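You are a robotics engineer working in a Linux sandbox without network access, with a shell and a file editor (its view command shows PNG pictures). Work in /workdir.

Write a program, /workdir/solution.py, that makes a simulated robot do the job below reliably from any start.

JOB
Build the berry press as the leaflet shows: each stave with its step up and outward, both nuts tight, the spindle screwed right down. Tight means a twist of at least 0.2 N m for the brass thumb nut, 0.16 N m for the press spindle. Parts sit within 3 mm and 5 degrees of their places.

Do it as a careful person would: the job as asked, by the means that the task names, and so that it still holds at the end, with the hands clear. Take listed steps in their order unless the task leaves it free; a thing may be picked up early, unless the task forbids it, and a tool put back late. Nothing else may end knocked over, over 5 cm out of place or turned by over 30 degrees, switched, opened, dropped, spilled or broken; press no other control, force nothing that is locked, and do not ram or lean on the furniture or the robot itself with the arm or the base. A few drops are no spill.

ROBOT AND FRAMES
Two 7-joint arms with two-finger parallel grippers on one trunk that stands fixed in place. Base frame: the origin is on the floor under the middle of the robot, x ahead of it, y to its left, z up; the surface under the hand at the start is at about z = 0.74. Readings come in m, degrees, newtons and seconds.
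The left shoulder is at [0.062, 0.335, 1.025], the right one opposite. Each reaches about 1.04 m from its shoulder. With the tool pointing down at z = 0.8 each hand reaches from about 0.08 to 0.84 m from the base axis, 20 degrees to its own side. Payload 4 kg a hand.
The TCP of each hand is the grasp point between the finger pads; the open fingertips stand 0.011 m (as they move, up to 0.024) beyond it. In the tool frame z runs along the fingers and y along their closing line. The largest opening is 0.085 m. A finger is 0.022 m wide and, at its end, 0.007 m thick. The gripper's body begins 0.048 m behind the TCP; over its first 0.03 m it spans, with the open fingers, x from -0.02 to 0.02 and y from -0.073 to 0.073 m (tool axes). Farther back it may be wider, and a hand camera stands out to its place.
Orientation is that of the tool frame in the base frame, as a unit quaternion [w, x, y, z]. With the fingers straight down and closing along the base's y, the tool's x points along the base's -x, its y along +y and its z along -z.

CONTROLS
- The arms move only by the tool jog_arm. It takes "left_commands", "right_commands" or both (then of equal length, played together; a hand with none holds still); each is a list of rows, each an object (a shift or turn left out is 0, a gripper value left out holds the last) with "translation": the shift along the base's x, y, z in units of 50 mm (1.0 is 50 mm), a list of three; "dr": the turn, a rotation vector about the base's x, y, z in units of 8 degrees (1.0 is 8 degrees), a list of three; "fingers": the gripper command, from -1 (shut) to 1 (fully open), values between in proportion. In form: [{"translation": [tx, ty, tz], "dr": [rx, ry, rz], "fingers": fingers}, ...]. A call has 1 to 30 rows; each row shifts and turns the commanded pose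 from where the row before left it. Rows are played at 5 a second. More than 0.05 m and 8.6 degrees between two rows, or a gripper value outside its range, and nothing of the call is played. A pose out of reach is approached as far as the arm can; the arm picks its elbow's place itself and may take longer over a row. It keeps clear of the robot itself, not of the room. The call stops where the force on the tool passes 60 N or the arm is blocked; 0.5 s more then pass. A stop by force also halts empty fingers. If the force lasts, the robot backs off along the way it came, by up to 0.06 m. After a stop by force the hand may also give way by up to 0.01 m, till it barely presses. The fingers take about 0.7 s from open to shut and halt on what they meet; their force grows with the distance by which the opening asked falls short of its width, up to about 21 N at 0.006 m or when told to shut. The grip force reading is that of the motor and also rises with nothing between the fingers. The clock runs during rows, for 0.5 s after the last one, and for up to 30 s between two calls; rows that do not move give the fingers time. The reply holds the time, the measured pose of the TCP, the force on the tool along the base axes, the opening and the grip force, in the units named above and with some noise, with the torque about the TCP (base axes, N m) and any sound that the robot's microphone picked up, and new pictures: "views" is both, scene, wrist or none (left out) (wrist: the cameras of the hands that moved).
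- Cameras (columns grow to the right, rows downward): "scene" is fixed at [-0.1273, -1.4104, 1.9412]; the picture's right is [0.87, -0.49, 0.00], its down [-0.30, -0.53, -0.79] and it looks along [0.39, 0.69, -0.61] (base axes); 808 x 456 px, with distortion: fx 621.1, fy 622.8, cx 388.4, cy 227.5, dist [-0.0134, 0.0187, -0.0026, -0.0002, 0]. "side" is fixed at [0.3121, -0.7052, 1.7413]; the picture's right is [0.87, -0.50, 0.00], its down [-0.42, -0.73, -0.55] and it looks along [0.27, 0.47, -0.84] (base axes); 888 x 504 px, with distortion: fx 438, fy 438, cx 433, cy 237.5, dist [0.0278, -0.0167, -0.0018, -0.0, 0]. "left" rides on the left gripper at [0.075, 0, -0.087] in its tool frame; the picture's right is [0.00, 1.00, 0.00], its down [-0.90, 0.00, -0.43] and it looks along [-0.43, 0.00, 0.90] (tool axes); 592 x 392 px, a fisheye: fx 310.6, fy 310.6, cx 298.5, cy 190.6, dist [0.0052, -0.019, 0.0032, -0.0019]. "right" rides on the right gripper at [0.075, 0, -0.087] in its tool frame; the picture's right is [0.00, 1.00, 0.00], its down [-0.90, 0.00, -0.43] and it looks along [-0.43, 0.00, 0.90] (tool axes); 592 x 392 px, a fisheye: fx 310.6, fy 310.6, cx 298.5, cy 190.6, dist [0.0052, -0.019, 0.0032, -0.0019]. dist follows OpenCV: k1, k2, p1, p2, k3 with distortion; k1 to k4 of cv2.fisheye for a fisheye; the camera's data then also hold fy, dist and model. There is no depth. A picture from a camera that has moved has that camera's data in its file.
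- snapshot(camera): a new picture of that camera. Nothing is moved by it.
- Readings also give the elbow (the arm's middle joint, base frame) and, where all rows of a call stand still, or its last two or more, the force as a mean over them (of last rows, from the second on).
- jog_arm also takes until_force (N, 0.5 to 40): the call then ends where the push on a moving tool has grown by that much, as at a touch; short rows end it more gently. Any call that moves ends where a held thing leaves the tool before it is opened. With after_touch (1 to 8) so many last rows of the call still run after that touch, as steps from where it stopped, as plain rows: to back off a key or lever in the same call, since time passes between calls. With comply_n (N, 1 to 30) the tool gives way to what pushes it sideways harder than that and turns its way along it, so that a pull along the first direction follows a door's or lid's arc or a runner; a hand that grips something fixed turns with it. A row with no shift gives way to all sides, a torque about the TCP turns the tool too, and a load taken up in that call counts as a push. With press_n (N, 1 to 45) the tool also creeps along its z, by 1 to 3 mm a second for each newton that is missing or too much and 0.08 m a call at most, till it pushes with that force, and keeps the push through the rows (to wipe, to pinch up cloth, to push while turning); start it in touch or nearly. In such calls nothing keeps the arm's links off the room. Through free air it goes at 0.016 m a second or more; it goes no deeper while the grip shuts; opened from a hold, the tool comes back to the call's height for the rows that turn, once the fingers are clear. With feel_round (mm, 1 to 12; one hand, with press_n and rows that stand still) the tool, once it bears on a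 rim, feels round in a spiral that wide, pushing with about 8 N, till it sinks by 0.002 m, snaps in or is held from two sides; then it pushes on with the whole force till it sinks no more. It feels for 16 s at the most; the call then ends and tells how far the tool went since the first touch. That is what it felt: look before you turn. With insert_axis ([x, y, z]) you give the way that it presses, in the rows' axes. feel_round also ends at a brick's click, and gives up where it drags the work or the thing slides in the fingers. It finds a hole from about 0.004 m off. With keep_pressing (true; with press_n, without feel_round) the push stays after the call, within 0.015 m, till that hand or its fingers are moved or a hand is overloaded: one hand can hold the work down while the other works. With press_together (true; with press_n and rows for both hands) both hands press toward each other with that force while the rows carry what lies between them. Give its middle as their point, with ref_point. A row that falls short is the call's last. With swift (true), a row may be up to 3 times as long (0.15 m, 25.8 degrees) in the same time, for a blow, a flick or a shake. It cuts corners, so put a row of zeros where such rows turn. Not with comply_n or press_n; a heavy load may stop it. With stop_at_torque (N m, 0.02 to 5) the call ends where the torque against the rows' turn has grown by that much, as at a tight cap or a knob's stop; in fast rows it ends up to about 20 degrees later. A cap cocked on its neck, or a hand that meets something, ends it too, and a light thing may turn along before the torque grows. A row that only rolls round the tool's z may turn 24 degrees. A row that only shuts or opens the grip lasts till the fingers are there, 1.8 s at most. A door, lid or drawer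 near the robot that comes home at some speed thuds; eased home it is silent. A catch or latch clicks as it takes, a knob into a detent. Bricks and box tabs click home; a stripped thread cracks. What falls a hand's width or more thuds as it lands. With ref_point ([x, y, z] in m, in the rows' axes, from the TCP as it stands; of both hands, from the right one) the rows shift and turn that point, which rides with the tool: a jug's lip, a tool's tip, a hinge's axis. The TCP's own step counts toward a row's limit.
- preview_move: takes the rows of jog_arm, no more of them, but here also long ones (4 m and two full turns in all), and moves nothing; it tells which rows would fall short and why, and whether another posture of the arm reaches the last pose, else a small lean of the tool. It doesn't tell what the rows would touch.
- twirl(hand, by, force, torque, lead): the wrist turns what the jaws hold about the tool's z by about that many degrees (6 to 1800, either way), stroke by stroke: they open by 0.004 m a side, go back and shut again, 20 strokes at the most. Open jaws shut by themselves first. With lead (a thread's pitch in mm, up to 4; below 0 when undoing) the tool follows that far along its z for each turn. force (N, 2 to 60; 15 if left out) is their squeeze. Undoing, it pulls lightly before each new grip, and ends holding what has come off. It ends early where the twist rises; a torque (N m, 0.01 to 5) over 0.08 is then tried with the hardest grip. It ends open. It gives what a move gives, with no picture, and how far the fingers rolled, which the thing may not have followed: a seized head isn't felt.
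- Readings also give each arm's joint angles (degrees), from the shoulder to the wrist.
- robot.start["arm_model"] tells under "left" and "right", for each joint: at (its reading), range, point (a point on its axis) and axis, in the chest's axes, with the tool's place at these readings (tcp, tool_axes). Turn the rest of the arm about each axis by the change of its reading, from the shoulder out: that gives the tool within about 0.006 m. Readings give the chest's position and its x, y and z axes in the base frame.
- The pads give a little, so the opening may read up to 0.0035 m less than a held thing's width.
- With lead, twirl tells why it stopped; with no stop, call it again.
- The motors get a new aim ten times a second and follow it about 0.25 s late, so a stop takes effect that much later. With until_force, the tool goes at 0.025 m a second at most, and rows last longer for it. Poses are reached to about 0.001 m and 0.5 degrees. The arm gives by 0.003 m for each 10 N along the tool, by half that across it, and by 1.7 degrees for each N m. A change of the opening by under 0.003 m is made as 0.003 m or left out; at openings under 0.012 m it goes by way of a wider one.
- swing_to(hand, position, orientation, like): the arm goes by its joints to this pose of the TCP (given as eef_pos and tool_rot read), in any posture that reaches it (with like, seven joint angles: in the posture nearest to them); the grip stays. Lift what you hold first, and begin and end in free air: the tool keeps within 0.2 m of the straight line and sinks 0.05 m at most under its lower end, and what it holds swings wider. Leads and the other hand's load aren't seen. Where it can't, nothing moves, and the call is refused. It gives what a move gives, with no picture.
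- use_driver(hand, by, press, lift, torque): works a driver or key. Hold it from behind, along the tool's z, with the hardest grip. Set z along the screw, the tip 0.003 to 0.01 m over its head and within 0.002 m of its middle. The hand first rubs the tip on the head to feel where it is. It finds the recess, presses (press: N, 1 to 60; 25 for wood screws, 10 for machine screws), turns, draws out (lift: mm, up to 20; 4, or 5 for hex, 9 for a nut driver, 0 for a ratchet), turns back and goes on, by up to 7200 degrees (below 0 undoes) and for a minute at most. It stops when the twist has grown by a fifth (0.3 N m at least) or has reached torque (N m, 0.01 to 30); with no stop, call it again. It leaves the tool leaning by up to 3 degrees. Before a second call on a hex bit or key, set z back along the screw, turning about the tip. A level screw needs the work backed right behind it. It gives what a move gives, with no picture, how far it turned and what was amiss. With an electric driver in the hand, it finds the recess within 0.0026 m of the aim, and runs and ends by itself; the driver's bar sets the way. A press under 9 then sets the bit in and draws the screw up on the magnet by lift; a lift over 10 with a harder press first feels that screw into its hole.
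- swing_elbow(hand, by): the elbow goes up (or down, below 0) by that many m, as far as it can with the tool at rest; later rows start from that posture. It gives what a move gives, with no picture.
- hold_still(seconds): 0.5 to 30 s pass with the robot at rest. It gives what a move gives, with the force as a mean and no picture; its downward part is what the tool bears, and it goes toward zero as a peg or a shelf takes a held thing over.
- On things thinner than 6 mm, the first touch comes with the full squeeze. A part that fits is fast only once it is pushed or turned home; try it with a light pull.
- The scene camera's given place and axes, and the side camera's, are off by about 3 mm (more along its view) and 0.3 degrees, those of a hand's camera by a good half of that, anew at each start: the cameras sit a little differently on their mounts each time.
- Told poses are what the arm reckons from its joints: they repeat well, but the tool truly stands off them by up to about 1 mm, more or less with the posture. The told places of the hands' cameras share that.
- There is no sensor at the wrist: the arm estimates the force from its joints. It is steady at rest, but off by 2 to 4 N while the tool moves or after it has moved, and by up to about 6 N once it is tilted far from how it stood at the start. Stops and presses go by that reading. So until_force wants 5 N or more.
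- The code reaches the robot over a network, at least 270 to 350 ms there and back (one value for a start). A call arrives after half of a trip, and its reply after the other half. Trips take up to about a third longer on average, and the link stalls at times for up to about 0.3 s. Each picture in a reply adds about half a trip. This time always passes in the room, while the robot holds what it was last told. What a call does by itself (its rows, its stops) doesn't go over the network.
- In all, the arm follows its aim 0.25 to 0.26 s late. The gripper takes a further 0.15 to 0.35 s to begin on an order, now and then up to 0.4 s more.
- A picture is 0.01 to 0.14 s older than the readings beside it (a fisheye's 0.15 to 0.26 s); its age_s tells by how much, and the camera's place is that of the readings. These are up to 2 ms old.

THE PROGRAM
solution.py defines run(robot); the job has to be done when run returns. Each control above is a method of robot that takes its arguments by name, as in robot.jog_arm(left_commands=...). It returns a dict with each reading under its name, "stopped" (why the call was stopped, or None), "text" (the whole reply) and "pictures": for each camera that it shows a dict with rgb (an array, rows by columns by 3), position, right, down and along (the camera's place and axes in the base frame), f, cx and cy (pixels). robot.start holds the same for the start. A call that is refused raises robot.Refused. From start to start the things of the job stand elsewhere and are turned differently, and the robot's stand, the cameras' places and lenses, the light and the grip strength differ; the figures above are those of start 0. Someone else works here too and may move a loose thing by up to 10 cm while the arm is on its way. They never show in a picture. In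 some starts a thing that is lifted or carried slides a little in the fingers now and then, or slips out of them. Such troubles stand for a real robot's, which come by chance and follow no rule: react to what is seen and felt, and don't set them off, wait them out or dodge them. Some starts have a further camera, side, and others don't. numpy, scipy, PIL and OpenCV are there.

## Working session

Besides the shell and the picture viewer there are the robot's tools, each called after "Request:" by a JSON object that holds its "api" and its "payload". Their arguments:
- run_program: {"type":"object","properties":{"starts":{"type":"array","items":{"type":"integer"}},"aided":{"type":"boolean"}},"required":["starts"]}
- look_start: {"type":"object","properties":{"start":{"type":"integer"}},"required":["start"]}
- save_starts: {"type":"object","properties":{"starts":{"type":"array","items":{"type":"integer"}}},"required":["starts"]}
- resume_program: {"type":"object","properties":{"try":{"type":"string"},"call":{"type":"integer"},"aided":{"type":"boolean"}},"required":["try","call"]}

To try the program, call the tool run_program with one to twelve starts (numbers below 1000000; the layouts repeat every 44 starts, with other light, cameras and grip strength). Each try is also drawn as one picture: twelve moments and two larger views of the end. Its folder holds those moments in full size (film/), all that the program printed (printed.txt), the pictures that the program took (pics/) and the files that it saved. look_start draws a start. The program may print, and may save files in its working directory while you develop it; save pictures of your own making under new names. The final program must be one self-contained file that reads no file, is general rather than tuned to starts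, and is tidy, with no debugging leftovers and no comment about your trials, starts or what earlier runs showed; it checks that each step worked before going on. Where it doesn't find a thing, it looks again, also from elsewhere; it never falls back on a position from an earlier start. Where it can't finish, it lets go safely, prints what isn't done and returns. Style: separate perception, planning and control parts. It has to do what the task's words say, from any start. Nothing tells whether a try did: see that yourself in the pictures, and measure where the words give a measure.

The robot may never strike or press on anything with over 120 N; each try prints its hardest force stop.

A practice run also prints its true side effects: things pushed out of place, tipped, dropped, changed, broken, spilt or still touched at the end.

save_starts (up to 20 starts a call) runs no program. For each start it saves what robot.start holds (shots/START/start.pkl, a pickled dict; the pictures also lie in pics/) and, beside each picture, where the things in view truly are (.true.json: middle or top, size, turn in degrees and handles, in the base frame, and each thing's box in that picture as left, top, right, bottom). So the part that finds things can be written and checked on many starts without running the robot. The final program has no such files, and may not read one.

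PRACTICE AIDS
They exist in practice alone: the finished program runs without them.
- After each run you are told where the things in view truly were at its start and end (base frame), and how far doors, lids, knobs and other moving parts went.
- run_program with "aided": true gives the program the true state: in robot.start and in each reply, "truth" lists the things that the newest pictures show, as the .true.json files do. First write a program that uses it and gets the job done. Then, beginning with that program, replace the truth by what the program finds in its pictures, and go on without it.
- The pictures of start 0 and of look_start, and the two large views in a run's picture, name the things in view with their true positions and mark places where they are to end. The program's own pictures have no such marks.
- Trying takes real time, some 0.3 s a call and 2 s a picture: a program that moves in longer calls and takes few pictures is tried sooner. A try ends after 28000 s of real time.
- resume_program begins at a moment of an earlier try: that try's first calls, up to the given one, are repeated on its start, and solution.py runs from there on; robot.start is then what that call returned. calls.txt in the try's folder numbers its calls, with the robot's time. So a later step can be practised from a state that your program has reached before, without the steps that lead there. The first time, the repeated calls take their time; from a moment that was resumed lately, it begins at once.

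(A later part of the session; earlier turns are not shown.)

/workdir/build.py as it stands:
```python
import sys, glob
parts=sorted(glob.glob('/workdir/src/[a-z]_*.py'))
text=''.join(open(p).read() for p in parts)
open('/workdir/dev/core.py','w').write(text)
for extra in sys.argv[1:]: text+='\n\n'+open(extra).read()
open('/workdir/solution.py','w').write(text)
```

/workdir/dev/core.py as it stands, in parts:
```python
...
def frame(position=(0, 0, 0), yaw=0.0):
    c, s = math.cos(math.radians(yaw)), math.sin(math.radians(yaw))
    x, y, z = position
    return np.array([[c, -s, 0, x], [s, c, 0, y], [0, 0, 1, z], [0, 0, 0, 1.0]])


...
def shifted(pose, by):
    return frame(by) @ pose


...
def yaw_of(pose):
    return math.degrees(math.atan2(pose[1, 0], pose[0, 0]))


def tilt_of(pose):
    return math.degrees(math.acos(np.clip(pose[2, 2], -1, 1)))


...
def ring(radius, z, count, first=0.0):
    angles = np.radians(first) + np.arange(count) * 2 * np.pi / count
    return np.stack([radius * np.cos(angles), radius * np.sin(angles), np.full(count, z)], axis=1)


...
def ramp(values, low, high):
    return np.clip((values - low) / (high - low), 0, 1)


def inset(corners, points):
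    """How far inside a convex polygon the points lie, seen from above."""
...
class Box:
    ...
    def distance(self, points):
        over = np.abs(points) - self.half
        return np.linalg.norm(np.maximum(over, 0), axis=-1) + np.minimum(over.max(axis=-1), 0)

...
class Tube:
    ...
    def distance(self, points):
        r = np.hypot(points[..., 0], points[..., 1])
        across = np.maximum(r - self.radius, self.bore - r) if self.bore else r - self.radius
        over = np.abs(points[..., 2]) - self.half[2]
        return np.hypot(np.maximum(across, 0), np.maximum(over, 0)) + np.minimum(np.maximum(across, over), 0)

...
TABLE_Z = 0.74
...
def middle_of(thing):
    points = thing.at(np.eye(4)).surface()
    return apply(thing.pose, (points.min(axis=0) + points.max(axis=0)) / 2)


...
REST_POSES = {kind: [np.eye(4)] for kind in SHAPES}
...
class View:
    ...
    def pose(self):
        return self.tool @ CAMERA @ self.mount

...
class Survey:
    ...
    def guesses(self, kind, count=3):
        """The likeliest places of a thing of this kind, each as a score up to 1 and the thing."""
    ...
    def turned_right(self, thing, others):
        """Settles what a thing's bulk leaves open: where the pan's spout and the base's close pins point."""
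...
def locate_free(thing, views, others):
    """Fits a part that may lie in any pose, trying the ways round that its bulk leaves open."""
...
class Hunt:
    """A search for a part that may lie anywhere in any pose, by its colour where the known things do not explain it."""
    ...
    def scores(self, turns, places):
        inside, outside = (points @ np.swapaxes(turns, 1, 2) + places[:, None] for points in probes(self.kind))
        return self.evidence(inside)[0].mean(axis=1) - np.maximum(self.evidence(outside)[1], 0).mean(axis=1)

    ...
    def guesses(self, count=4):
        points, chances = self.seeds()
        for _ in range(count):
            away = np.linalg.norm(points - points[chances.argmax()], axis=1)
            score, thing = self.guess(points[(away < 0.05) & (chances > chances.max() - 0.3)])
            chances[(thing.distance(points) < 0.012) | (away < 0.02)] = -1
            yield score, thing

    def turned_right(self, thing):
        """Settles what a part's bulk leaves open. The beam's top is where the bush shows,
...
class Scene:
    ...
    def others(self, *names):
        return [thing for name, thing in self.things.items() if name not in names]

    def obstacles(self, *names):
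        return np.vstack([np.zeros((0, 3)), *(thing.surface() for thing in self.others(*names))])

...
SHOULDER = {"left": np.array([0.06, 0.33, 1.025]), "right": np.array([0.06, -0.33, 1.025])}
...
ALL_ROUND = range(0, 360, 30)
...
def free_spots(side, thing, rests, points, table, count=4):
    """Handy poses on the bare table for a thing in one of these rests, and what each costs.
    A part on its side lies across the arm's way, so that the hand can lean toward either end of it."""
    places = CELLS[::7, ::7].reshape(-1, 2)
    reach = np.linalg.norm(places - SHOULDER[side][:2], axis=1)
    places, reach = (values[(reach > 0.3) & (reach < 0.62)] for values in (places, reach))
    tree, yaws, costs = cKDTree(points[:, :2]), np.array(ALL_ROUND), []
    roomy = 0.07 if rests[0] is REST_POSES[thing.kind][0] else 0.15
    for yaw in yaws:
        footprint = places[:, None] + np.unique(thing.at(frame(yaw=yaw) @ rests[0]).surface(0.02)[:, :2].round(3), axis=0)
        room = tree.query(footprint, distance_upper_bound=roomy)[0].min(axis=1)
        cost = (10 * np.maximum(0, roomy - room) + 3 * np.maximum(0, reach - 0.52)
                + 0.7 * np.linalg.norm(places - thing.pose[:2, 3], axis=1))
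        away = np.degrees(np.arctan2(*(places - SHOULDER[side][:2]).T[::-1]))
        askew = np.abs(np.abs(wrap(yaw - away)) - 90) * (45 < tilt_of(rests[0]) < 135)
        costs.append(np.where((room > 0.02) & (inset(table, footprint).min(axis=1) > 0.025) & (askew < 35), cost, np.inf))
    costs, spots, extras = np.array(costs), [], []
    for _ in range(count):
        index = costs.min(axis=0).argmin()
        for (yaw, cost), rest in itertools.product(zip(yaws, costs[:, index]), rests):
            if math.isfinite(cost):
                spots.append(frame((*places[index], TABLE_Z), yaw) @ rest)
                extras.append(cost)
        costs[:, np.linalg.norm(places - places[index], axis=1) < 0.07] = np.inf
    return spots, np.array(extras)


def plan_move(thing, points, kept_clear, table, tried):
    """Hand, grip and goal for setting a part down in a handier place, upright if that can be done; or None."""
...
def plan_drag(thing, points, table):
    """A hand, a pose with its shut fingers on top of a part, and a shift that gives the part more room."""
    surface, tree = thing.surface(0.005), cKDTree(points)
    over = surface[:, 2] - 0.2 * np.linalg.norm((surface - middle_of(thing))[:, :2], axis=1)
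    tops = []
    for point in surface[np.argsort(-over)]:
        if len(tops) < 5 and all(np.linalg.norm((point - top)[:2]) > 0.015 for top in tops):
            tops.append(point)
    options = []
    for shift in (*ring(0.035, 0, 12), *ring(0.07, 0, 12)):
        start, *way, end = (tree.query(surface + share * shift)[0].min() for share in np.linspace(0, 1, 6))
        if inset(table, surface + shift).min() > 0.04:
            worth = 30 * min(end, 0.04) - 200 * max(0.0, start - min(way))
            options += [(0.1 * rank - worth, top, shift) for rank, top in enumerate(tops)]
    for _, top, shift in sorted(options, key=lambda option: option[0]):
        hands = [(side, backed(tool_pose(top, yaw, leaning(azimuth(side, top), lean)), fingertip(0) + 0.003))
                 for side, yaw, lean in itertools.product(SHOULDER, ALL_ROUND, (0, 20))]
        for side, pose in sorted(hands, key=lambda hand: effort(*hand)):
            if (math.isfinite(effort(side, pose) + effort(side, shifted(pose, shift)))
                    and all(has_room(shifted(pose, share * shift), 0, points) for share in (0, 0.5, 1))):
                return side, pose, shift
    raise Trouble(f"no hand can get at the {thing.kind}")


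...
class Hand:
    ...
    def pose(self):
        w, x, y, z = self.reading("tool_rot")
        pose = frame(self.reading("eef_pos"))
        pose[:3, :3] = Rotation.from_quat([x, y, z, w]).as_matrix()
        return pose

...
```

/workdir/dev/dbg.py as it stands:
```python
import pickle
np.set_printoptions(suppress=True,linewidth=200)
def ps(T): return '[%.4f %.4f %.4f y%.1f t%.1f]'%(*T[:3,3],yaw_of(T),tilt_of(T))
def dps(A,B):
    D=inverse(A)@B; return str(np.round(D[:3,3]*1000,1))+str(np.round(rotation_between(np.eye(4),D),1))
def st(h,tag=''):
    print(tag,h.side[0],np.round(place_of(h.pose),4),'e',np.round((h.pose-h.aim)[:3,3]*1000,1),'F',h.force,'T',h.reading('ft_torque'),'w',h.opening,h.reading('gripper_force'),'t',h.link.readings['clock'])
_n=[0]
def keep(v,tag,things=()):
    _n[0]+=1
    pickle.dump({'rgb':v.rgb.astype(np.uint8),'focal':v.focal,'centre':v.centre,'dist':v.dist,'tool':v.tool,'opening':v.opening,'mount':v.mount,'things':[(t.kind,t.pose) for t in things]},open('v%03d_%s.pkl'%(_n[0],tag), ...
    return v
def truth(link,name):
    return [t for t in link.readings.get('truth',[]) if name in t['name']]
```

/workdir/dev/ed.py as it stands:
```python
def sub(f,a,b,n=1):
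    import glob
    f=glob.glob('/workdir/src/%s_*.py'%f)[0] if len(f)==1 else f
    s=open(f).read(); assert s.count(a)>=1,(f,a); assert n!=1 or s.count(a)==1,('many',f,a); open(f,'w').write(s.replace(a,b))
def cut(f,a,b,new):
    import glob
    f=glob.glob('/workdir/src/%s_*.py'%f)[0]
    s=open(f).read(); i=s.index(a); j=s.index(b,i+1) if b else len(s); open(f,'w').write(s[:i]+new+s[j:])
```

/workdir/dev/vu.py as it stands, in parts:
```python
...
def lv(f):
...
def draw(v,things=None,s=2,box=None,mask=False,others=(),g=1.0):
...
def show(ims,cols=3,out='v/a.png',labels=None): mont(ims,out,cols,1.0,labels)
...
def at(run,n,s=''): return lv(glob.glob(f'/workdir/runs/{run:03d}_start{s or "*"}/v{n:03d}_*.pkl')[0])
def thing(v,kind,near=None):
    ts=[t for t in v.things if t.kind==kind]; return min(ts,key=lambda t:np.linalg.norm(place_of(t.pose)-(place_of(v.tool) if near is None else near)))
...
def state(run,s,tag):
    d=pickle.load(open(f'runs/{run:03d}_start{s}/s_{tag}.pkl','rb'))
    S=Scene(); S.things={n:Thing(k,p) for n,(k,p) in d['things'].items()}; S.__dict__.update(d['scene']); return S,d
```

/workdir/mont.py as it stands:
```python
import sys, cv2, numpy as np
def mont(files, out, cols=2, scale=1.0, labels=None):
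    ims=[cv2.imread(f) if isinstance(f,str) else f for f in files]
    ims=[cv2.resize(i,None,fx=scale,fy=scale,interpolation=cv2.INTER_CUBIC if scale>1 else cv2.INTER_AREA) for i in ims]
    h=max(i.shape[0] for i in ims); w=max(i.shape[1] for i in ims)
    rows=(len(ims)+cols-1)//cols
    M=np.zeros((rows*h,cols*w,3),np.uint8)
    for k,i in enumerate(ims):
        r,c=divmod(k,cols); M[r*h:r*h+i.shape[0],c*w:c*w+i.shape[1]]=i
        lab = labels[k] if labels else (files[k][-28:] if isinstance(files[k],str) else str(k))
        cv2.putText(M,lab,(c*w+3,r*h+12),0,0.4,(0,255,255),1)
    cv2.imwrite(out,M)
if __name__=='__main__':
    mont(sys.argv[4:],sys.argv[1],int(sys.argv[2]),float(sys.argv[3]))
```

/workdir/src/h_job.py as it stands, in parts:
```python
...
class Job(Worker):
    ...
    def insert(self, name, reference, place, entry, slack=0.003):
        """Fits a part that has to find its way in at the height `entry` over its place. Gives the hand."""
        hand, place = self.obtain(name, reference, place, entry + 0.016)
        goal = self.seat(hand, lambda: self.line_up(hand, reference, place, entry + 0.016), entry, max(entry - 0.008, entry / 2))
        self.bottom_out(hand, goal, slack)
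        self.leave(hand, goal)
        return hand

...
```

```bash
cd /workdir; sed -n 335,540p src/d_scene.py; sed -n 60,100p dev/vu.py
```

```text
def best_views(thing, views, others, count):
    """The views in which most is seen of a thing."""
    def size(view):
        return view.shows(thing.surface(), others).mean() / np.linalg.norm(view.eye - middle_of(thing)) ** 2

    return sorted(views, key=size)[-count:]


def bush_shown(beam, views, others):
    """How well the views show the rim of the bush, which only the beam's top has; middling where it is hidden."""
    rim = Thing("beam", beam.pose, [BUSH_RIM])
    fit = fit_outline(rim, best_views(beam, views, others, 3), (0.002, 0.002, 0, 0, 0, 0), [*others, beam], None, (4, 3, 2))
    return fit.support if fit.count >= 12 else 0.42


def pan_by_holes(pan, views, others):
    """The pose of the empty pan, however it may lean, if the views are close enough to show its holes."""
    views = best_views(pan, views, others, 3)
    flat, freedom = frame((*pan.pose[:2, 3], TABLE_Z), yaw_of(pan.pose)), (0.003, 0.003, 0.003, 4, 4, 4)
    if tilt_of(pan.pose) < 3 and gap(flat, pan.pose) < 0.004:
        pan, freedom = pan.at(flat), ON_TABLE
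    fit = fit_holes(search_holes(pan, views[-1]), views, freedom, others, (5, 4, 3, 2))
    return turned_by_spout(pan.at(fit.pose), views, others) if fit.good(0.6) else pan.pose


def locate_free(thing, views, others):
    """Fits a part that may lie in any pose, trying the ways round that its bulk leaves open."""
    marked = with_telltales(thing)
    middle = frame(middle_of(thing.at(np.eye(4))))
    views = best_views(thing, views, others, 4)

    def depth(pose):
        return TABLE_Z - thing.at(pose).surface(0.03)[:, 2].min()

    def merit(fit, bonus=0.0):
        return fit.count * (fit.support + bonus - 40 * max(0.0, depth(fit.pose) - 0.002) - 0.4)

    def best_turn(pose, turns, slides, radii):
        pivots = [pose @ middle @ frame(slide * UP) @ turned(turn) for turn in [(0, 0, 0), *turns] for slide in slides]
        return max((fit_outline(marked.at(pivot @ inverse(middle)), views, (0.005, 0.005, 0.006, 6, 6, 12), others, None, radii, pivot)
                    for pivot in pivots), key=merit)

    rolled = best_turn(thing.pose, ROLLS.get(thing.kind, []), (0,), (10, 6, 4, 3, 2))
    free = best_turn(rolled.pose, FLIPS.get(thing.kind, []), (0, -0.007, 0.007), (6, 4, 3, 2))
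    resting = [fit_outline(marked.at(pose), views, ON_TABLE, others, None, NEAR, frame(middle_of(thing.at(pose))))
               for pose in resting_poses(thing.at(free.pose), others)]
    best = max([free, *resting], key=lambda fit: merit(fit, 0.15 * (fit is not free)))
    return Fit(raised(best.pose, max(0.0, depth(best.pose))), best.support, best.count)


class Hunt:
    """A search for a part that may lie anywhere in any pose, by its colour where the known things do not explain it."""

    def __init__(self, views, kind, others, table):
        self.views, self.kind, self.others = views, kind, others
        self.random = np.random.default_rng(len(views))
        self.maps = []
        for view in views:
            depth, kinds = expected(view, others, table)
            self.maps.append(np.dstack([depth, votes(view, kind, depth, kinds)]).astype(np.float32))

    def evidence(self, points):
        """For each point: the mean and the least vote of the views that see it."""
        total, count, least = -0.5, 1, 1
        for view, image in zip(self.views, self.maps):
            depth, vote = np.moveaxis(view.sample(image, view.project(points)), -1, 0)
            seen = depth > np.linalg.norm(points - view.eye, axis=-1)
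            total, count, least = total + seen * vote, count + seen, np.minimum(least, np.where(seen, vote, 1))
        return total / count, np.minimum(least, total / count)

    def scores(self, turns, places):
        inside, outside = (points @ np.swapaxes(turns, 1, 2) + places[:, None] for points in probes(self.kind))
        return self.evidence(inside)[0].mean(axis=1) - np.maximum(self.evidence(outside)[1], 0).mean(axis=1)

    def seeds(self):
        """Points that may lie in the part, and how likely each is."""
        points = []
        for view, image in zip(self.views, self.maps):
            chances = (image[..., 0] > 0) * cv2.erode(np.maximum(image[..., 1], 0), np.ones((2, 2))).astype(float) + 1e-9
            rows, columns = np.unravel_index(self.random.choice(chances.size, 8000, p=chances.ravel() / chances.sum()), chances.shape)
            reach = image[rows, columns, 0] - 0.2 * self.random.random(len(rows)) ** 3
            points.append(view.eye + reach[:, None] * view.rays(np.stack([columns, rows], axis=1)))
        points = np.vstack(points)
        points = points[np.argsort(-self.evidence(points)[0])[:15000]]
        return points, self.evidence(points[:, None] + 0.003 * np.vstack([np.eye(3), -np.eye(3)]))[0].mean(axis=1)

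    def guess(self, seeds):
        """Scatters poses over the seeds and breeds the best of them. Gives a score up to 1 and the thing."""
        inside = probes(self.kind)[0]
        middle, turns = inside.mean(axis=0), Rotation.random(1500, self.random)
        places = self.random.choice(seeds, 1500) - turns.apply(self.random.choice(inside, 1500))
        for spread in (1, 1, 1, 0.7, 0.7, 0.5, 0.35, 0.2, 0):
            scores = self.scores(turns.as_matrix(), places)
            best = np.argsort(-scores)[:20].repeat(20)
            noise = spread * self.random.normal(size=(400, 6)) * (np.arange(400) % 20 > 0)[:, None]
            middles = places[best] + turns[best].apply(middle) + 0.007 * noise[:, :3]
            turns = Rotation.from_rotvec(0.2 * noise[:, 3:]) * turns[best]
            places = middles - turns.apply(middle)
        return scores.max(), Thing(self.kind, frame(places[0]) @ turned(turns[0].as_rotvec(degrees=True)))

    def guesses(self, count=4):
        points, chances = self.seeds()
        for _ in range(count):
            away = np.linalg.norm(points - points[chances.argmax()], axis=1)
            score, thing = self.guess(points[(away < 0.05) & (chances > chances.max() - 0.3)])
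            chances[(thing.distance(points) < 0.012) | (away < 0.02)] = -1
            yield score, thing

    def turned_right(self, thing):
        """Settles what a part's bulk leaves open. The beam's top is where the bush shows,
        the top of a part with like ends is up or toward the robot, and the pan's spout is looked for."""
        middle = frame(middle_of(thing.at(np.eye(4))))
        ways = [thing.pose, thing.pose @ middle @ turned((180, 0, 0)) @ inverse(middle)]
        if thing.kind == "beam":
            thing = max((thing.at(pose) for pose in ways), key=lambda beam: bush_shown(beam, self.views, self.others))
        if thing.kind in ("pan", "post", "hoop"):
            thing = thing.at(max(ways, key=lambda pose: pose[:3, 2] @ (-0.3, 0, 1)))
        if thing.kind == "pan":
            thing = thing.at(pan_by_holes(thing, self.views, self.others))
        return thing

    def find(self):
        """The part, or None."""
        best, best_merit = None, 0.6
        for score, guess in sorted(self.guesses(), key=lambda pair: -pair[0]):
            if score + 0.9 > best_merit:
                fit = locate_free(self.turned_right(guess), self.views, self.others)
                merit = fit.support + self.scores(fit.pose[None, :3, :3], fit.pose[None, :3, 3])[0]
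                if fit.count >= 12 and merit > best_merit:
                    best, best_merit = self.turned_right(guess.at(fit.pose)), merit
        return best


STAVES = [f"stave {k}" for k in range(1, 11)]
POSTS, NUTS = ["post 1", "post 2"], ["nut 1", "nut 2"]
LOOSE = ["pan", "beam", "hoop", "stamp", "block", *POSTS, *STAVES, "spindle", *NUTS]


def kind_of(name):
    return name.split()[0]


class Scene:
    """What is known of the table and of the things on it, by name. Held things are not in it.

    `fitted` names the parts that have been checked in their places in the press,
    `handled` the part that was last in hand.
    """

    def __init__(self):
        self.things, self.fitted, self.handled, self.table = {}, set(), None, None

    def __getitem__(self, name):
        if name not in self.things:
            raise Trouble(f"the {name} has not been found")
        return self.things[name]

    def others(self, *names):
        return [thing for name, thing in self.things.items() if name not in names]

    def obstacles(self, *names):
        return np.vstack([np.zeros((0, 3)), *(thing.surface() for thing in self.others(*names))])

    def riders(self, name):
        """The parts that move when this thing does."""
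        if name == "rack" and name in self.things:
            return [stave for stave in STAVES if stave in self.things
                    and self[name].distance(place_of(self[stave].pose)) < 0]
        kinds = {"base": SHAPES, "pan": ("stave", "hoop", "stamp")}.get(name, ())
        return [part for part in self.fitted if kind_of(part) in kinds]

    def put(self, name, pose):
        motion = pose @ inverse(self[name].pose)
        for moved in (name, *self.riders(name)):
            self[moved].pose = motion @ self[moved].pose

    def _confirmed(self, name, survey):
        return name in self.things and survey.confirms(self[name], self.others(name))

    def update(self, survey):
        """Checks all things against a survey and searches the table for those that are not where they were.
        The part that was last in hand may have fallen anywhere, so it is left for a closer search;
        so are stray staves and a pan that has been moved."""
        for_later = [self.handled, *STAVES] + ["pan"] * (self.table is not None)
        self.table = survey.table
        for name in ("base", "leaflet", "rack"):
            found = None if self._confirmed(name, survey) else survey.find(name, self.others(name, *self.riders(name)))
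            if found is not None and name in self.things:
                turn = 0 if abs(wrap(yaw_of(found.pose) - yaw_of(self[name].pose))) < 90 else 180
                self.put(name, found.pose @ frame(yaw=turn))
            elif found is not None:
                self.things[name] = found
                if name == "rack":
                    self.things.update(zip(STAVES, (Thing("stave", found.pose @ slot) for slot in RACK_SLOTS)))
            if name in self.things:
                survey.discount(self[name])
        lost = [name for name in LOOSE if name not in self.fitted and (name == self.handled or not self._confirmed(name, survey))]
        self.things = {name: thing for name, thing in self.things.items() if name not in lost}
        for thing in self.others("base", "leaflet", "rack"):
            survey.discount(thing)
        for name in lost:
            found = None if name in for_later else survey.find(kind_of(name), self.others())
            if found is not None:
                self.things[name] = found
                survey.discount(found)
    for v in vs:
        u=v.project(P); w=v.sample(v.free,u)/np.linalg.norm(P-v.eye,axis=-1); m=w>best; im[m]=v.sample(v.rgb,u)[m]; best[m]=w[m]
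    im=np.ascontiguousarray(im[:,:,::-1].astype(np.uint8))
    px=lambda p:np.round(np.stack([(0.8-p[...,1])/res,(1.05-p[...,0])/res],-1)).astype(np.int32)
    for t in things:
        for s in t.solids: cv2.polylines(im,[cv2.convexHull(px(apply(t.pose@s.pose,s.surface(0.005))))],True,(255,0,255),1)
        if t.kind!='stave': cv2.putText(im,t.kind[:3],tuple(int(a) for a in px(place_of(t.pose))+(6,-6)),0,0.35,(0,255,255),1)
    if table is not None: cv2.polylines(im,[px(table)],True,(0,0,255),1)
    return im
def at(run,n,s=''): return lv(glob.glob(f'/workdir/runs/{run:03d}_start{s or "*"}/v{n:03d}_*.pkl')[0])
def thing(v,kind,near=None):
    ts=[t for t in v.things if t.kind==kind]; return min(ts,key=lambda t:np.linalg.norm(place_of(t.pose)-(place_of(v.tool) if near is None else near)))
def rest(v,t): return [o for o in v.things if o is not t]
def sviews(run,s,n):
    """views of the survey that ended at call n"""
    fs=[f for f in sorted(glob.glob(f'/workdir/runs/{run:03d}_start{s}/v*.pkl'),key=lambda f:int(os.path.basename(f)[1:].split('_')[0])) if n-26<int(os.path.basename(f)[1:].split('_')[0])<=n]
    return [lv(f) for f in fs][-10:]
def state(run,s,tag):
    d=pickle.load(open(f'runs/{run:03d}_start{s}/s_{tag}.pkl','rb'))
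    S=Scene(); S.things={n:Thing(k,p) for n,(k,p) in d['things'].items()}; S.__dict__.update(d['scene']); return S,d
```

```bash
cd /workdir; python3 build.py; cd dev; cat > /tmp/e1.py <<'EOF'
from vu import *
def near(run,s,a,b): return [f for f in sorted(glob.glob(f'/workdir/runs/{run:03d}_start{s}/v*.pkl')) if a<=int(os.path.basename(f)[1:-6])<=b]
ims=[]
for s,a,b,p in ((103,394,404,(0.82,-0.40,0.75)),(108,911,920,(0.397,-0.57,0.78)),(109,328,338,(0.53,-0.077,0.774))):
    fs=near(72,s,a,b); print(fs)
    for f in fs[:3]:
        v=lv(f); ims.append(draw(v,[],2,(p,110,90)))
show(ims,3)
EOF
PYTHONPATH=$PYTHONPATH:. python3 /tmp/e1.py
```

```text
['/workdir/runs/072_start103/v394_r.pkl', '/workdir/runs/072_start103/v397_r.pkl', '/workdir/runs/072_start103/v400_r.pkl', '/workdir/runs/072_start103/v403_r.pkl']
['/workdir/runs/072_start108/v911_r.pkl', '/workdir/runs/072_start108/v914_r.pkl', '/workdir/runs/072_start108/v917_r.pkl', '/workdir/runs/072_start108/v920_r.pkl']
['/workdir/runs/072_start109/v328_r.pkl', '/workdir/runs/072_start109/v331_r.pkl', '/workdir/runs/072_start109/v334_r.pkl', '/workdir/runs/072_start109/v337_r.pkl']
```

```bash
cd /workdir/dev; cat > /tmp/e1.py <<'EOF'
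from vu import *
ims=[]
for s,ns,p in ((103,(397,400,403),(0.82,-0.40,0.75)),(108,(914,917,920),(0.397,-0.57,0.78)),(109,(331,334,337),(0.53,-0.077,0.774))):
    for n in ns:
        v=at(72,n,s); ims.append(draw(v,[],1.6,(p,130,100)))
show(ims,3)
EOF
PYTHONPATH=$PYTHONPATH:. python3 /tmp/e1.py
```

```text
(no output)
```

View /workdir/v/a.png

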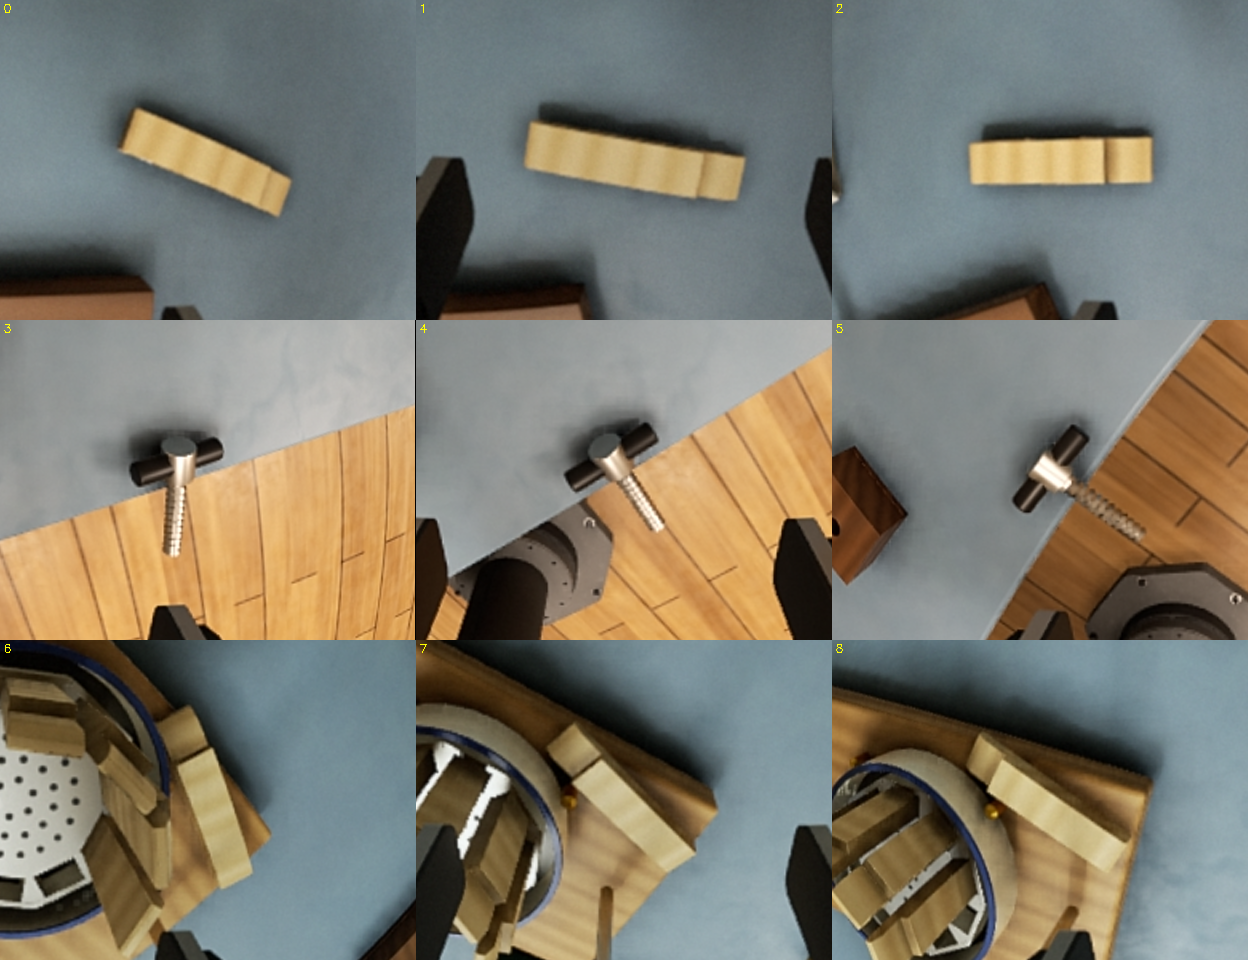

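```bash
cd /workdir; sed -n 225,334p src/d_scene.py
```

```text
    elif thing.kind == "spindle":
        freedom *= (0.1, 0.2, 1, 0.1, 0.05, 0)
    fit = fit_outline(thing, views, freedom, others, None, (6, 4, 3, 2), pivot)
    if fit.good(0.7):
        return fit
    slips = itertools.product(range(-30, 31, 10), steps(0, 0.033, 0.003)) if thing.kind in HEAVY else [(0, 0)]
    guesses = (pivot @ turned((0, swing, 0)) @ inverse(pivot) @ raised(thing.pose, -slide) for swing, slide in slips)
    slid = max((fit_outline(thing.at(guess), views, 2 * freedom, others, None, (10, 6, 4, 3, 2), pivot) for guess in guesses),
               key=lambda fit: fit.count * (fit.support - 0.5))
    return slid if slid.good(max(0.6, fit.support + 0.15), fit.count / 2) else fit


def presence(thing, views, others):
    """How well the views show a part at its place in the press, where it has little play."""
    if thing.kind == "pan":
        return fit_holes(thing, views, (0.002, 0.002, 0, 0, 0, 2), others, (4, 3, 2)).support
    return np.mean([fit_outline(thing, views, (0.0007, 0.0007, 0.001, 1.5, 1.5, 1.5), others, contrast, (4, 3, 2)).support
                    for contrast in (None, CONTRAST[thing.kind])])


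def locate_hanging(thing, views, others, height):
    """Fits a part that may have stuck on its way down, at most this high over its place."""
    return max((fit_outline(thing.at(raised(thing.pose, by)), views, (0.0015, 0.0015, 0.005, 3, 3, 1), others,
                            CONTRAST[thing.kind], (12, 8, 4, 3, 2)) for by in steps(0, height, 0.008)), key=lambda fit: fit.support)


def locate_on_axis(thing, views):
    """Fits the height and turn of a nut or the spindle on its thread."""
    guesses = [thing.at(raised(thing.pose, by)) for by in (0, -0.004, 0.004)]
    if thing.kind == "nut":
        fits = (locate_nut(guess, views, (0.002, 0.002, 0.005, 0, 0, 0), ()) for guess in guesses)
    else:
        fits = (fit_outline(guess, views, (0.0003, 0.0003, 0.005, 0, 0, 6), (), None, (8, 5, 3, 2)) for guess in guesses)
    return max(fits, key=lambda fit: fit.support)


# Warmth, greenness and brightness of each kind: their means and their spreads.
WOOD, PAINT = ((1.15, 0.08, -0.2), (0.22, 0.05, 0.5)), ((0.1, 0.42, -0.4), (0.22, 0.16, 0.6))
COLOURS = {"stave": ((0.82, 0.1, 0.3), (0.2, 0.035, 0.45)), "post": WOOD, "stamp": WOOD, "hoop": PAINT, "beam": PAINT,
           "nut": ((1.7, 0.38, -0.2), (0.5, 0.15, 0.6)), "spindle": ((0.38, -0.02, -0.3), (0.1, 0.03, 0.9)),
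           "pan": ((0.45, 0.0, -0.1), (0.15, 0.04, 0.7))}
# The turns and flips about its middle that a part's bulk leaves open.
ROLLS = {"stave": [(0, 0, 45), (0, 0, 90), (0, 0, 135)], "spindle": [(0, 0, 45), (0, 0, -45)],
         "beam": [(45, 0, 0), (90, 0, 0), (135, 0, 0)],
         "nut": [*ring(40, 0, 6), *ring(75, 0, 9), *ring(110, 0, 9), *ring(145, 0, 6), (180, 0, 0)]}
FLIPS = {"stave": [(180, 0, 0), (0, 180, 0), (0, 0, 180)], "nut": [*ring(20, 0, 5), (180, 0, 0)]}
# The places on another thing into which a part can fall.
SEATS = {("stave", "rack"): RACK_SLOTS, ("stave", "pan"): PAN_SLOTS, ("post", "base"): [ON_BASE @ rod for rod in RODS],
         ("nut", "base"): [rod @ frame((0, 0, THREAD_TOP)) for rod in RODS]}


def expected(view, things, table):
    """For each pixel: how far off the known things or the table are there (0 if neither is), and which it shows."""
    rays = view.rays(np.dstack(np.indices(view.free.shape)[::-1]))
    depth = (TABLE_Z - view.eye[2]) / np.minimum(rays[..., 2], -1e-3)
    kinds = np.where(inset(table, view.eye + depth[..., None] * rays) > 0.002, "table", "").astype("U8")
    for thing in things:
        area, entry = view.silhouette(thing) > 0, np.full(depth.shape, np.inf)
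        entry[area] = thing.entries(view.eye, rays[area]).min(axis=0)
        kinds[entry < depth] = thing.kind
        depth = np.minimum(depth, entry)
    return depth * view.free * ~np.isin(kinds, ("", "leaflet")), kinds


def misfit(colours, mean, spread):
    """The negative logarithm of a normal density, but for a constant."""
    off = np.subtract(colours, mean)
    return (np.sum(off @ np.linalg.inv(spread) * off, axis=-1) + np.linalg.slogdet(spread)[1]) / 2


def votes(view, kind, depth, kinds):
    """For each pixel: up to 1 if it looks like a part of this kind, down to -1 if like what is expected there.
    Glare washes all colours out, so it counts against nothing."""
    tint, mean, spread = tints(view, 0.9), COLOURS[kind][0], np.diag(COLOURS[kind][1]) ** 2
    unlike = np.full(depth.shape, misfit(mean, mean, spread) + 4.5)
    for known in np.unique(kinds[depth > 0]):
        area = (kinds == known) & (depth > 0)
        colours = tint[area]
        if len(colours) > 30:
            off = np.abs(colours[:, 0] - np.median(colours[:, 0]))
            for _ in range(3):
                usual = colours[off <= np.percentile(off, 75)]
                off = misfit(colours, usual.mean(axis=0), 2 * np.cov(usual.T) + np.diag((0.025, 0.008, 0.05)) ** 2)
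            unlike[area] = np.minimum(unlike[area], off)
    return np.maximum(np.tanh((unlike - misfit(tint, mean, spread)) / 2), ramp(view.rgb.max(axis=2), 200, 235) - 1) * (kinds != kind)


@functools.lru_cache(maxsize=None)
def probes(kind):
    """Points in a part, and points in a shell round it."""
    thing = Thing(kind, np.eye(4))
    low, high = thing.surface().min(axis=0), thing.surface().max(axis=0)
    points = np.random.default_rng(0).uniform(low - 0.012, high + 0.012, (20000, 3))
    distance = thing.distance(points)
    return points[distance < 0][:100], points[(distance > 0.004) & (distance < 0.012)][:100]


def resting_poses(thing, others):
    """The poses in which a part would fill much the same room and be in a seat or rest on what is under its middle."""
    middle = middle_of(thing)
    for seat in (other.pose @ seat for other in others for seat in SEATS.get((thing.kind, other.kind), [])):
        if np.linalg.norm(middle_of(thing.at(seat)) - middle) < 0.009:
            yield from (seat, seat @ frame(yaw=180))
    drops = [other.entries(middle, -UP[None]).min() for other in others]
    for floor, rest in itertools.product({TABLE_Z, max([TABLE_Z, *(middle[2] - np.array(drops))])}, REST_POSES[thing.kind]):
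        points, place = thing.at(rest).surface(0.015), (*middle[:2], floor)
        misses = [np.abs(thing.distance(apply(frame(place, yaw), points))).mean() for yaw in range(0, 360, 5)]
        if min(misses) < 0.005:
            yield from (frame(place, 5 * np.argmin(misses) + turn) @ rest for turn in (0, 180))
```

```bash
cd /workdir/dev; cat > /tmp/e2.py <<'EOF'
from vu import *
import time
def allviews(run,s,a,b):
    fs=sorted(glob.glob(f'/workdir/runs/{run:03d}_start{s}/v*.pkl'),key=lambda f:int(os.path.basename(f)[1:].split('_')[0]))
    return [lv(f) for f in fs if a<int(os.path.basename(f)[1:].split('_')[0])<=b]
S,d=state(72,109,'r2')
vs=allviews(72,109,302,337); print(len(vs))
H=Hunt(vs,'stave',S.others('stave 6'),S.table)
true=frame((0.5133,-0.1219,0.774))
for score,g in H.guesses():
    fit=locate_free(g,vs,H.others); print('%.2f'%score,ps(g.pose),'->',ps(fit.pose),'%.2f'%fit.support,fit.count,'%.2f'%H.scores(fit.pose[None,:3,:3],fit.pose[None,:3,3])[0])
ims=[]
for v,m in list(zip(vs,H.maps))[-3:]:
    ims.append(draw(v,[],1)); im=np.clip(128+127*m[...,1],0,255).astype(np.uint8); ims.append(np.dstack([im]*3))
show(ims,2)
EOF
PYTHONPATH=$PYTHONPATH:. python3 /tmp/e2.py
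```

```text
13
-0.17 [0.9074 0.0460 0.7654 y6.0 t105.7] -> [0.9179 -0.0587 0.7460 y88.7 t90.0] 0.72 179 -0.31
-0.15 [0.5518 -0.0351 0.7750 y157.6 t86.7] -> [0.5129 -0.1217 0.7740 y-173.9 t90.0] 0.82 1223 -0.27
-0.18 [0.2875 -0.6532 0.7634 y173.6 t100.4] -> [0.2710 -0.6661 0.7460 y26.0 t90.0] 0.48 296 -0.33
-0.24 [0.2872 -0.7885 0.8058 y-148.6 t150.4] -> [0.2691 -0.8185 0.7449 y96.6 t31.0] 0.62 130 -0.37
```

View /workdir/v/a.png

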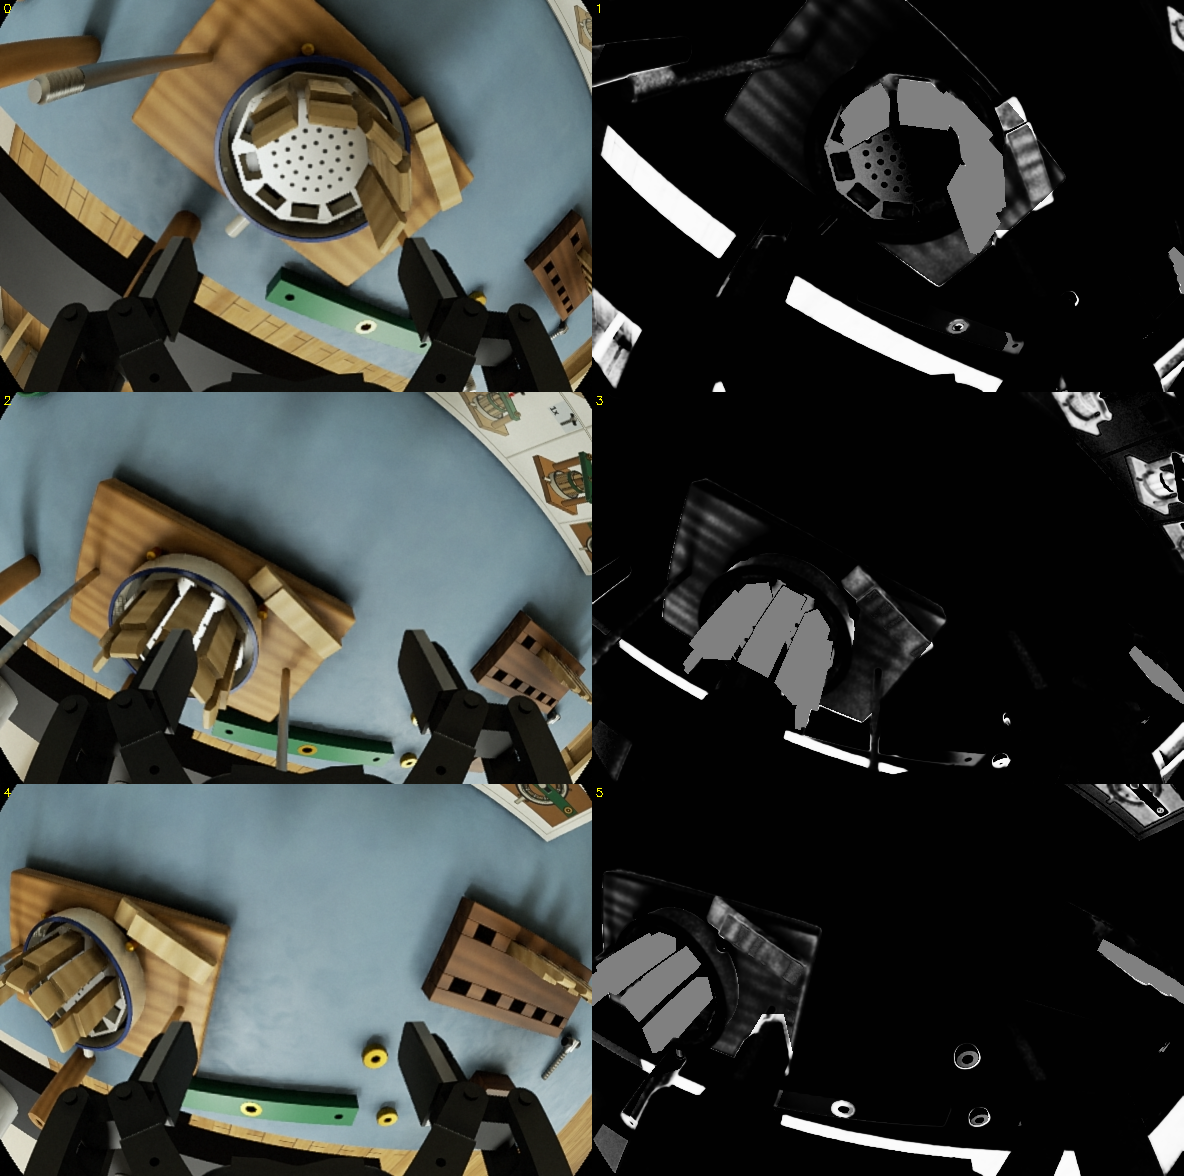

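```bash
cd /workdir; cat > /tmp/ed2.py <<'EOF'
import sys; sys.path.insert(0,'/workdir/dev')
from ed import *
sub('d','''        """The part, or None."""
        best, best_merit = None, 0.6
        for score, guess in sorted(self.guesses(), key=lambda pair: -pair[0]):
            if score + 0.9 > best_merit:
                fit = locate_free(self.turned_right(guess), self.views, self.others)
                merit = fit.support + self.scores(fit.pose[None, :3, :3], fit.pose[None, :3, 3])[0]
''','''        """The part, or None. A long outline that fits well makes up for a colour like that of the ground."""
        best, best_merit = None, 0.6
        for score, guess in sorted(self.guesses(), key=lambda pair: -pair[0]):
            if score + 1.1 > best_merit:
                fit = locate_free(self.turned_right(guess), self.views, self.others)
                merit = (fit.support + ramp(fit.count, 200, 800) * np.clip(fit.support - 0.55, 0, 0.25)
                         + self.scores(fit.pose[None, :3, :3], fit.pose[None, :3, 3])[0])
''')
sub('e','''and a shift that gives the part more room."""''','''and a shift that gives the part more room
    and brings it within easy reach."""''')
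sub('e','''    for shift in (*ring(0.035, 0, 12), *ring(0.07, 0, 12)):
        start, *way, end = (tree.query(surface + share * shift)[0].min() for share in np.linspace(0, 1, 6))
        if inset(table, surface + shift).min() > 0.04:
            worth = 30 * min(end, 0.04) - 200 * max(0.0, start - min(way))
''','''    for shift in np.vstack([ring(length, 0, 12) for length in (0.035, 0.07, 0.11)]):
        start, *way, end = (tree.query(surface + share * shift)[0].min() for share in np.linspace(0, 1, 10))
        if inset(table, surface + shift).min() > 0.04:
            reach = min(np.linalg.norm((middle_of(thing) + shift - shoulder)[:2]) for shoulder in SHOULDER.values())
            worth = (30 * min(end, 0.04) - 200 * max(0.0, min(start, 0.02) - min(way)) - 20 * max(0.0, reach - 0.68)
                     - 2 * np.linalg.norm(shift))
''')
sub('e','''itertools.product(SHOULDER, ALL_ROUND, (0, 20))]''','''itertools.product(SHOULDER, ALL_ROUND, (0, 20, 35))]''')
sub('e','''        cost = (10 * np.maximum(0, roomy - room) + 3 * np.maximum(0, reach - 0.52)
                + 0.7 * np.linalg.norm(places - thing.pose[:2, 3], axis=1))
''','''        edge = inset(table, footprint).min(axis=1)
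        cost = (10 * np.maximum(0, roomy - room) + 3 * np.maximum(0, reach - 0.52) + 4 * np.maximum(0, 0.09 - edge)
                + 0.7 * np.linalg.norm(places - thing.pose[:2, 3], axis=1))
''')
sub('e','''(room > 0.02) & (inset(table, footprint).min(axis=1) > 0.025) & (askew < 35)''','''(room > 0.02) & (edge > 0.025) & (askew < 35)''')
EOF
python3 /tmp/ed2.py; grep -n "def ramp" -A4 src/*.py; python3 build.py; cd dev; cat > /tmp/e3.py <<'EOF'
from vu import *
import time
S,d=state(72,103,'r2')
name='stave 10'; t0=S[name]
rng=np.random.default_rng(0)
for k in range(8):
    t=t0.at(t0.pose if k==0 else frame((rng.uniform(0.8,0.92),rng.uniform(-0.6,0.5),TABLE_Z),rng.uniform(0,360))@REST_POSES['stave'][0 if tilt_of(REST_POSES['stave'][0])>45 else 1])
    pts=S.obstacles(name)
    if t.distance(pts).min()<0.003: continue
    out=[np.round(middle_of(t)[:2],3),round(yaw_of(t.pose))]
    for n in range(5):
        p=plan_move(t,pts,np.zeros((0,3)),S.table,[])
        if p: out.append('MOVE'); break
        try: side,pose,shift=plan_drag(t,pts,S.table)
        except Trouble: out.append('STUCK'); break
        t=t.at(shifted(t.pose,0.85*shift)); out.append((side[0],np.round(shift[:2],3).tolist(),round(180-tilt_of(pose))))
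    print(*out,flush=True)
EOF
time PYTHONPATH=$PYTHONPATH:. python3 /tmp/e3.py
```

```text
src/a_geometry.py:113:def ramp(values, low, high):
src/a_geometry.py-114-    return np.clip((values - low) / (high - low), 0, 1)
src/a_geometry.py-115-
src/a_geometry.py-116-
src/a_geometry.py-117-def inset(corners, points):
[ 0.818 -0.404] 11 ('r', [-0.055, -0.095], 20) ('r', [-0.07, 0.0], 20) MOVE
[ 0.876 -0.303] 15 MOVE
[0.802 0.295] -31 MOVE
[0.912 0.297] 1 MOVE
[ 0.903 -0.563] -97 ('r', [-0.095, 0.055], 35) ('r', [-0.11, 0.0], 20) MOVE
[0.821 0.349] -165 MOVE
real	0m17.310s
user	0m17.139s
sys	0m0.328s
```

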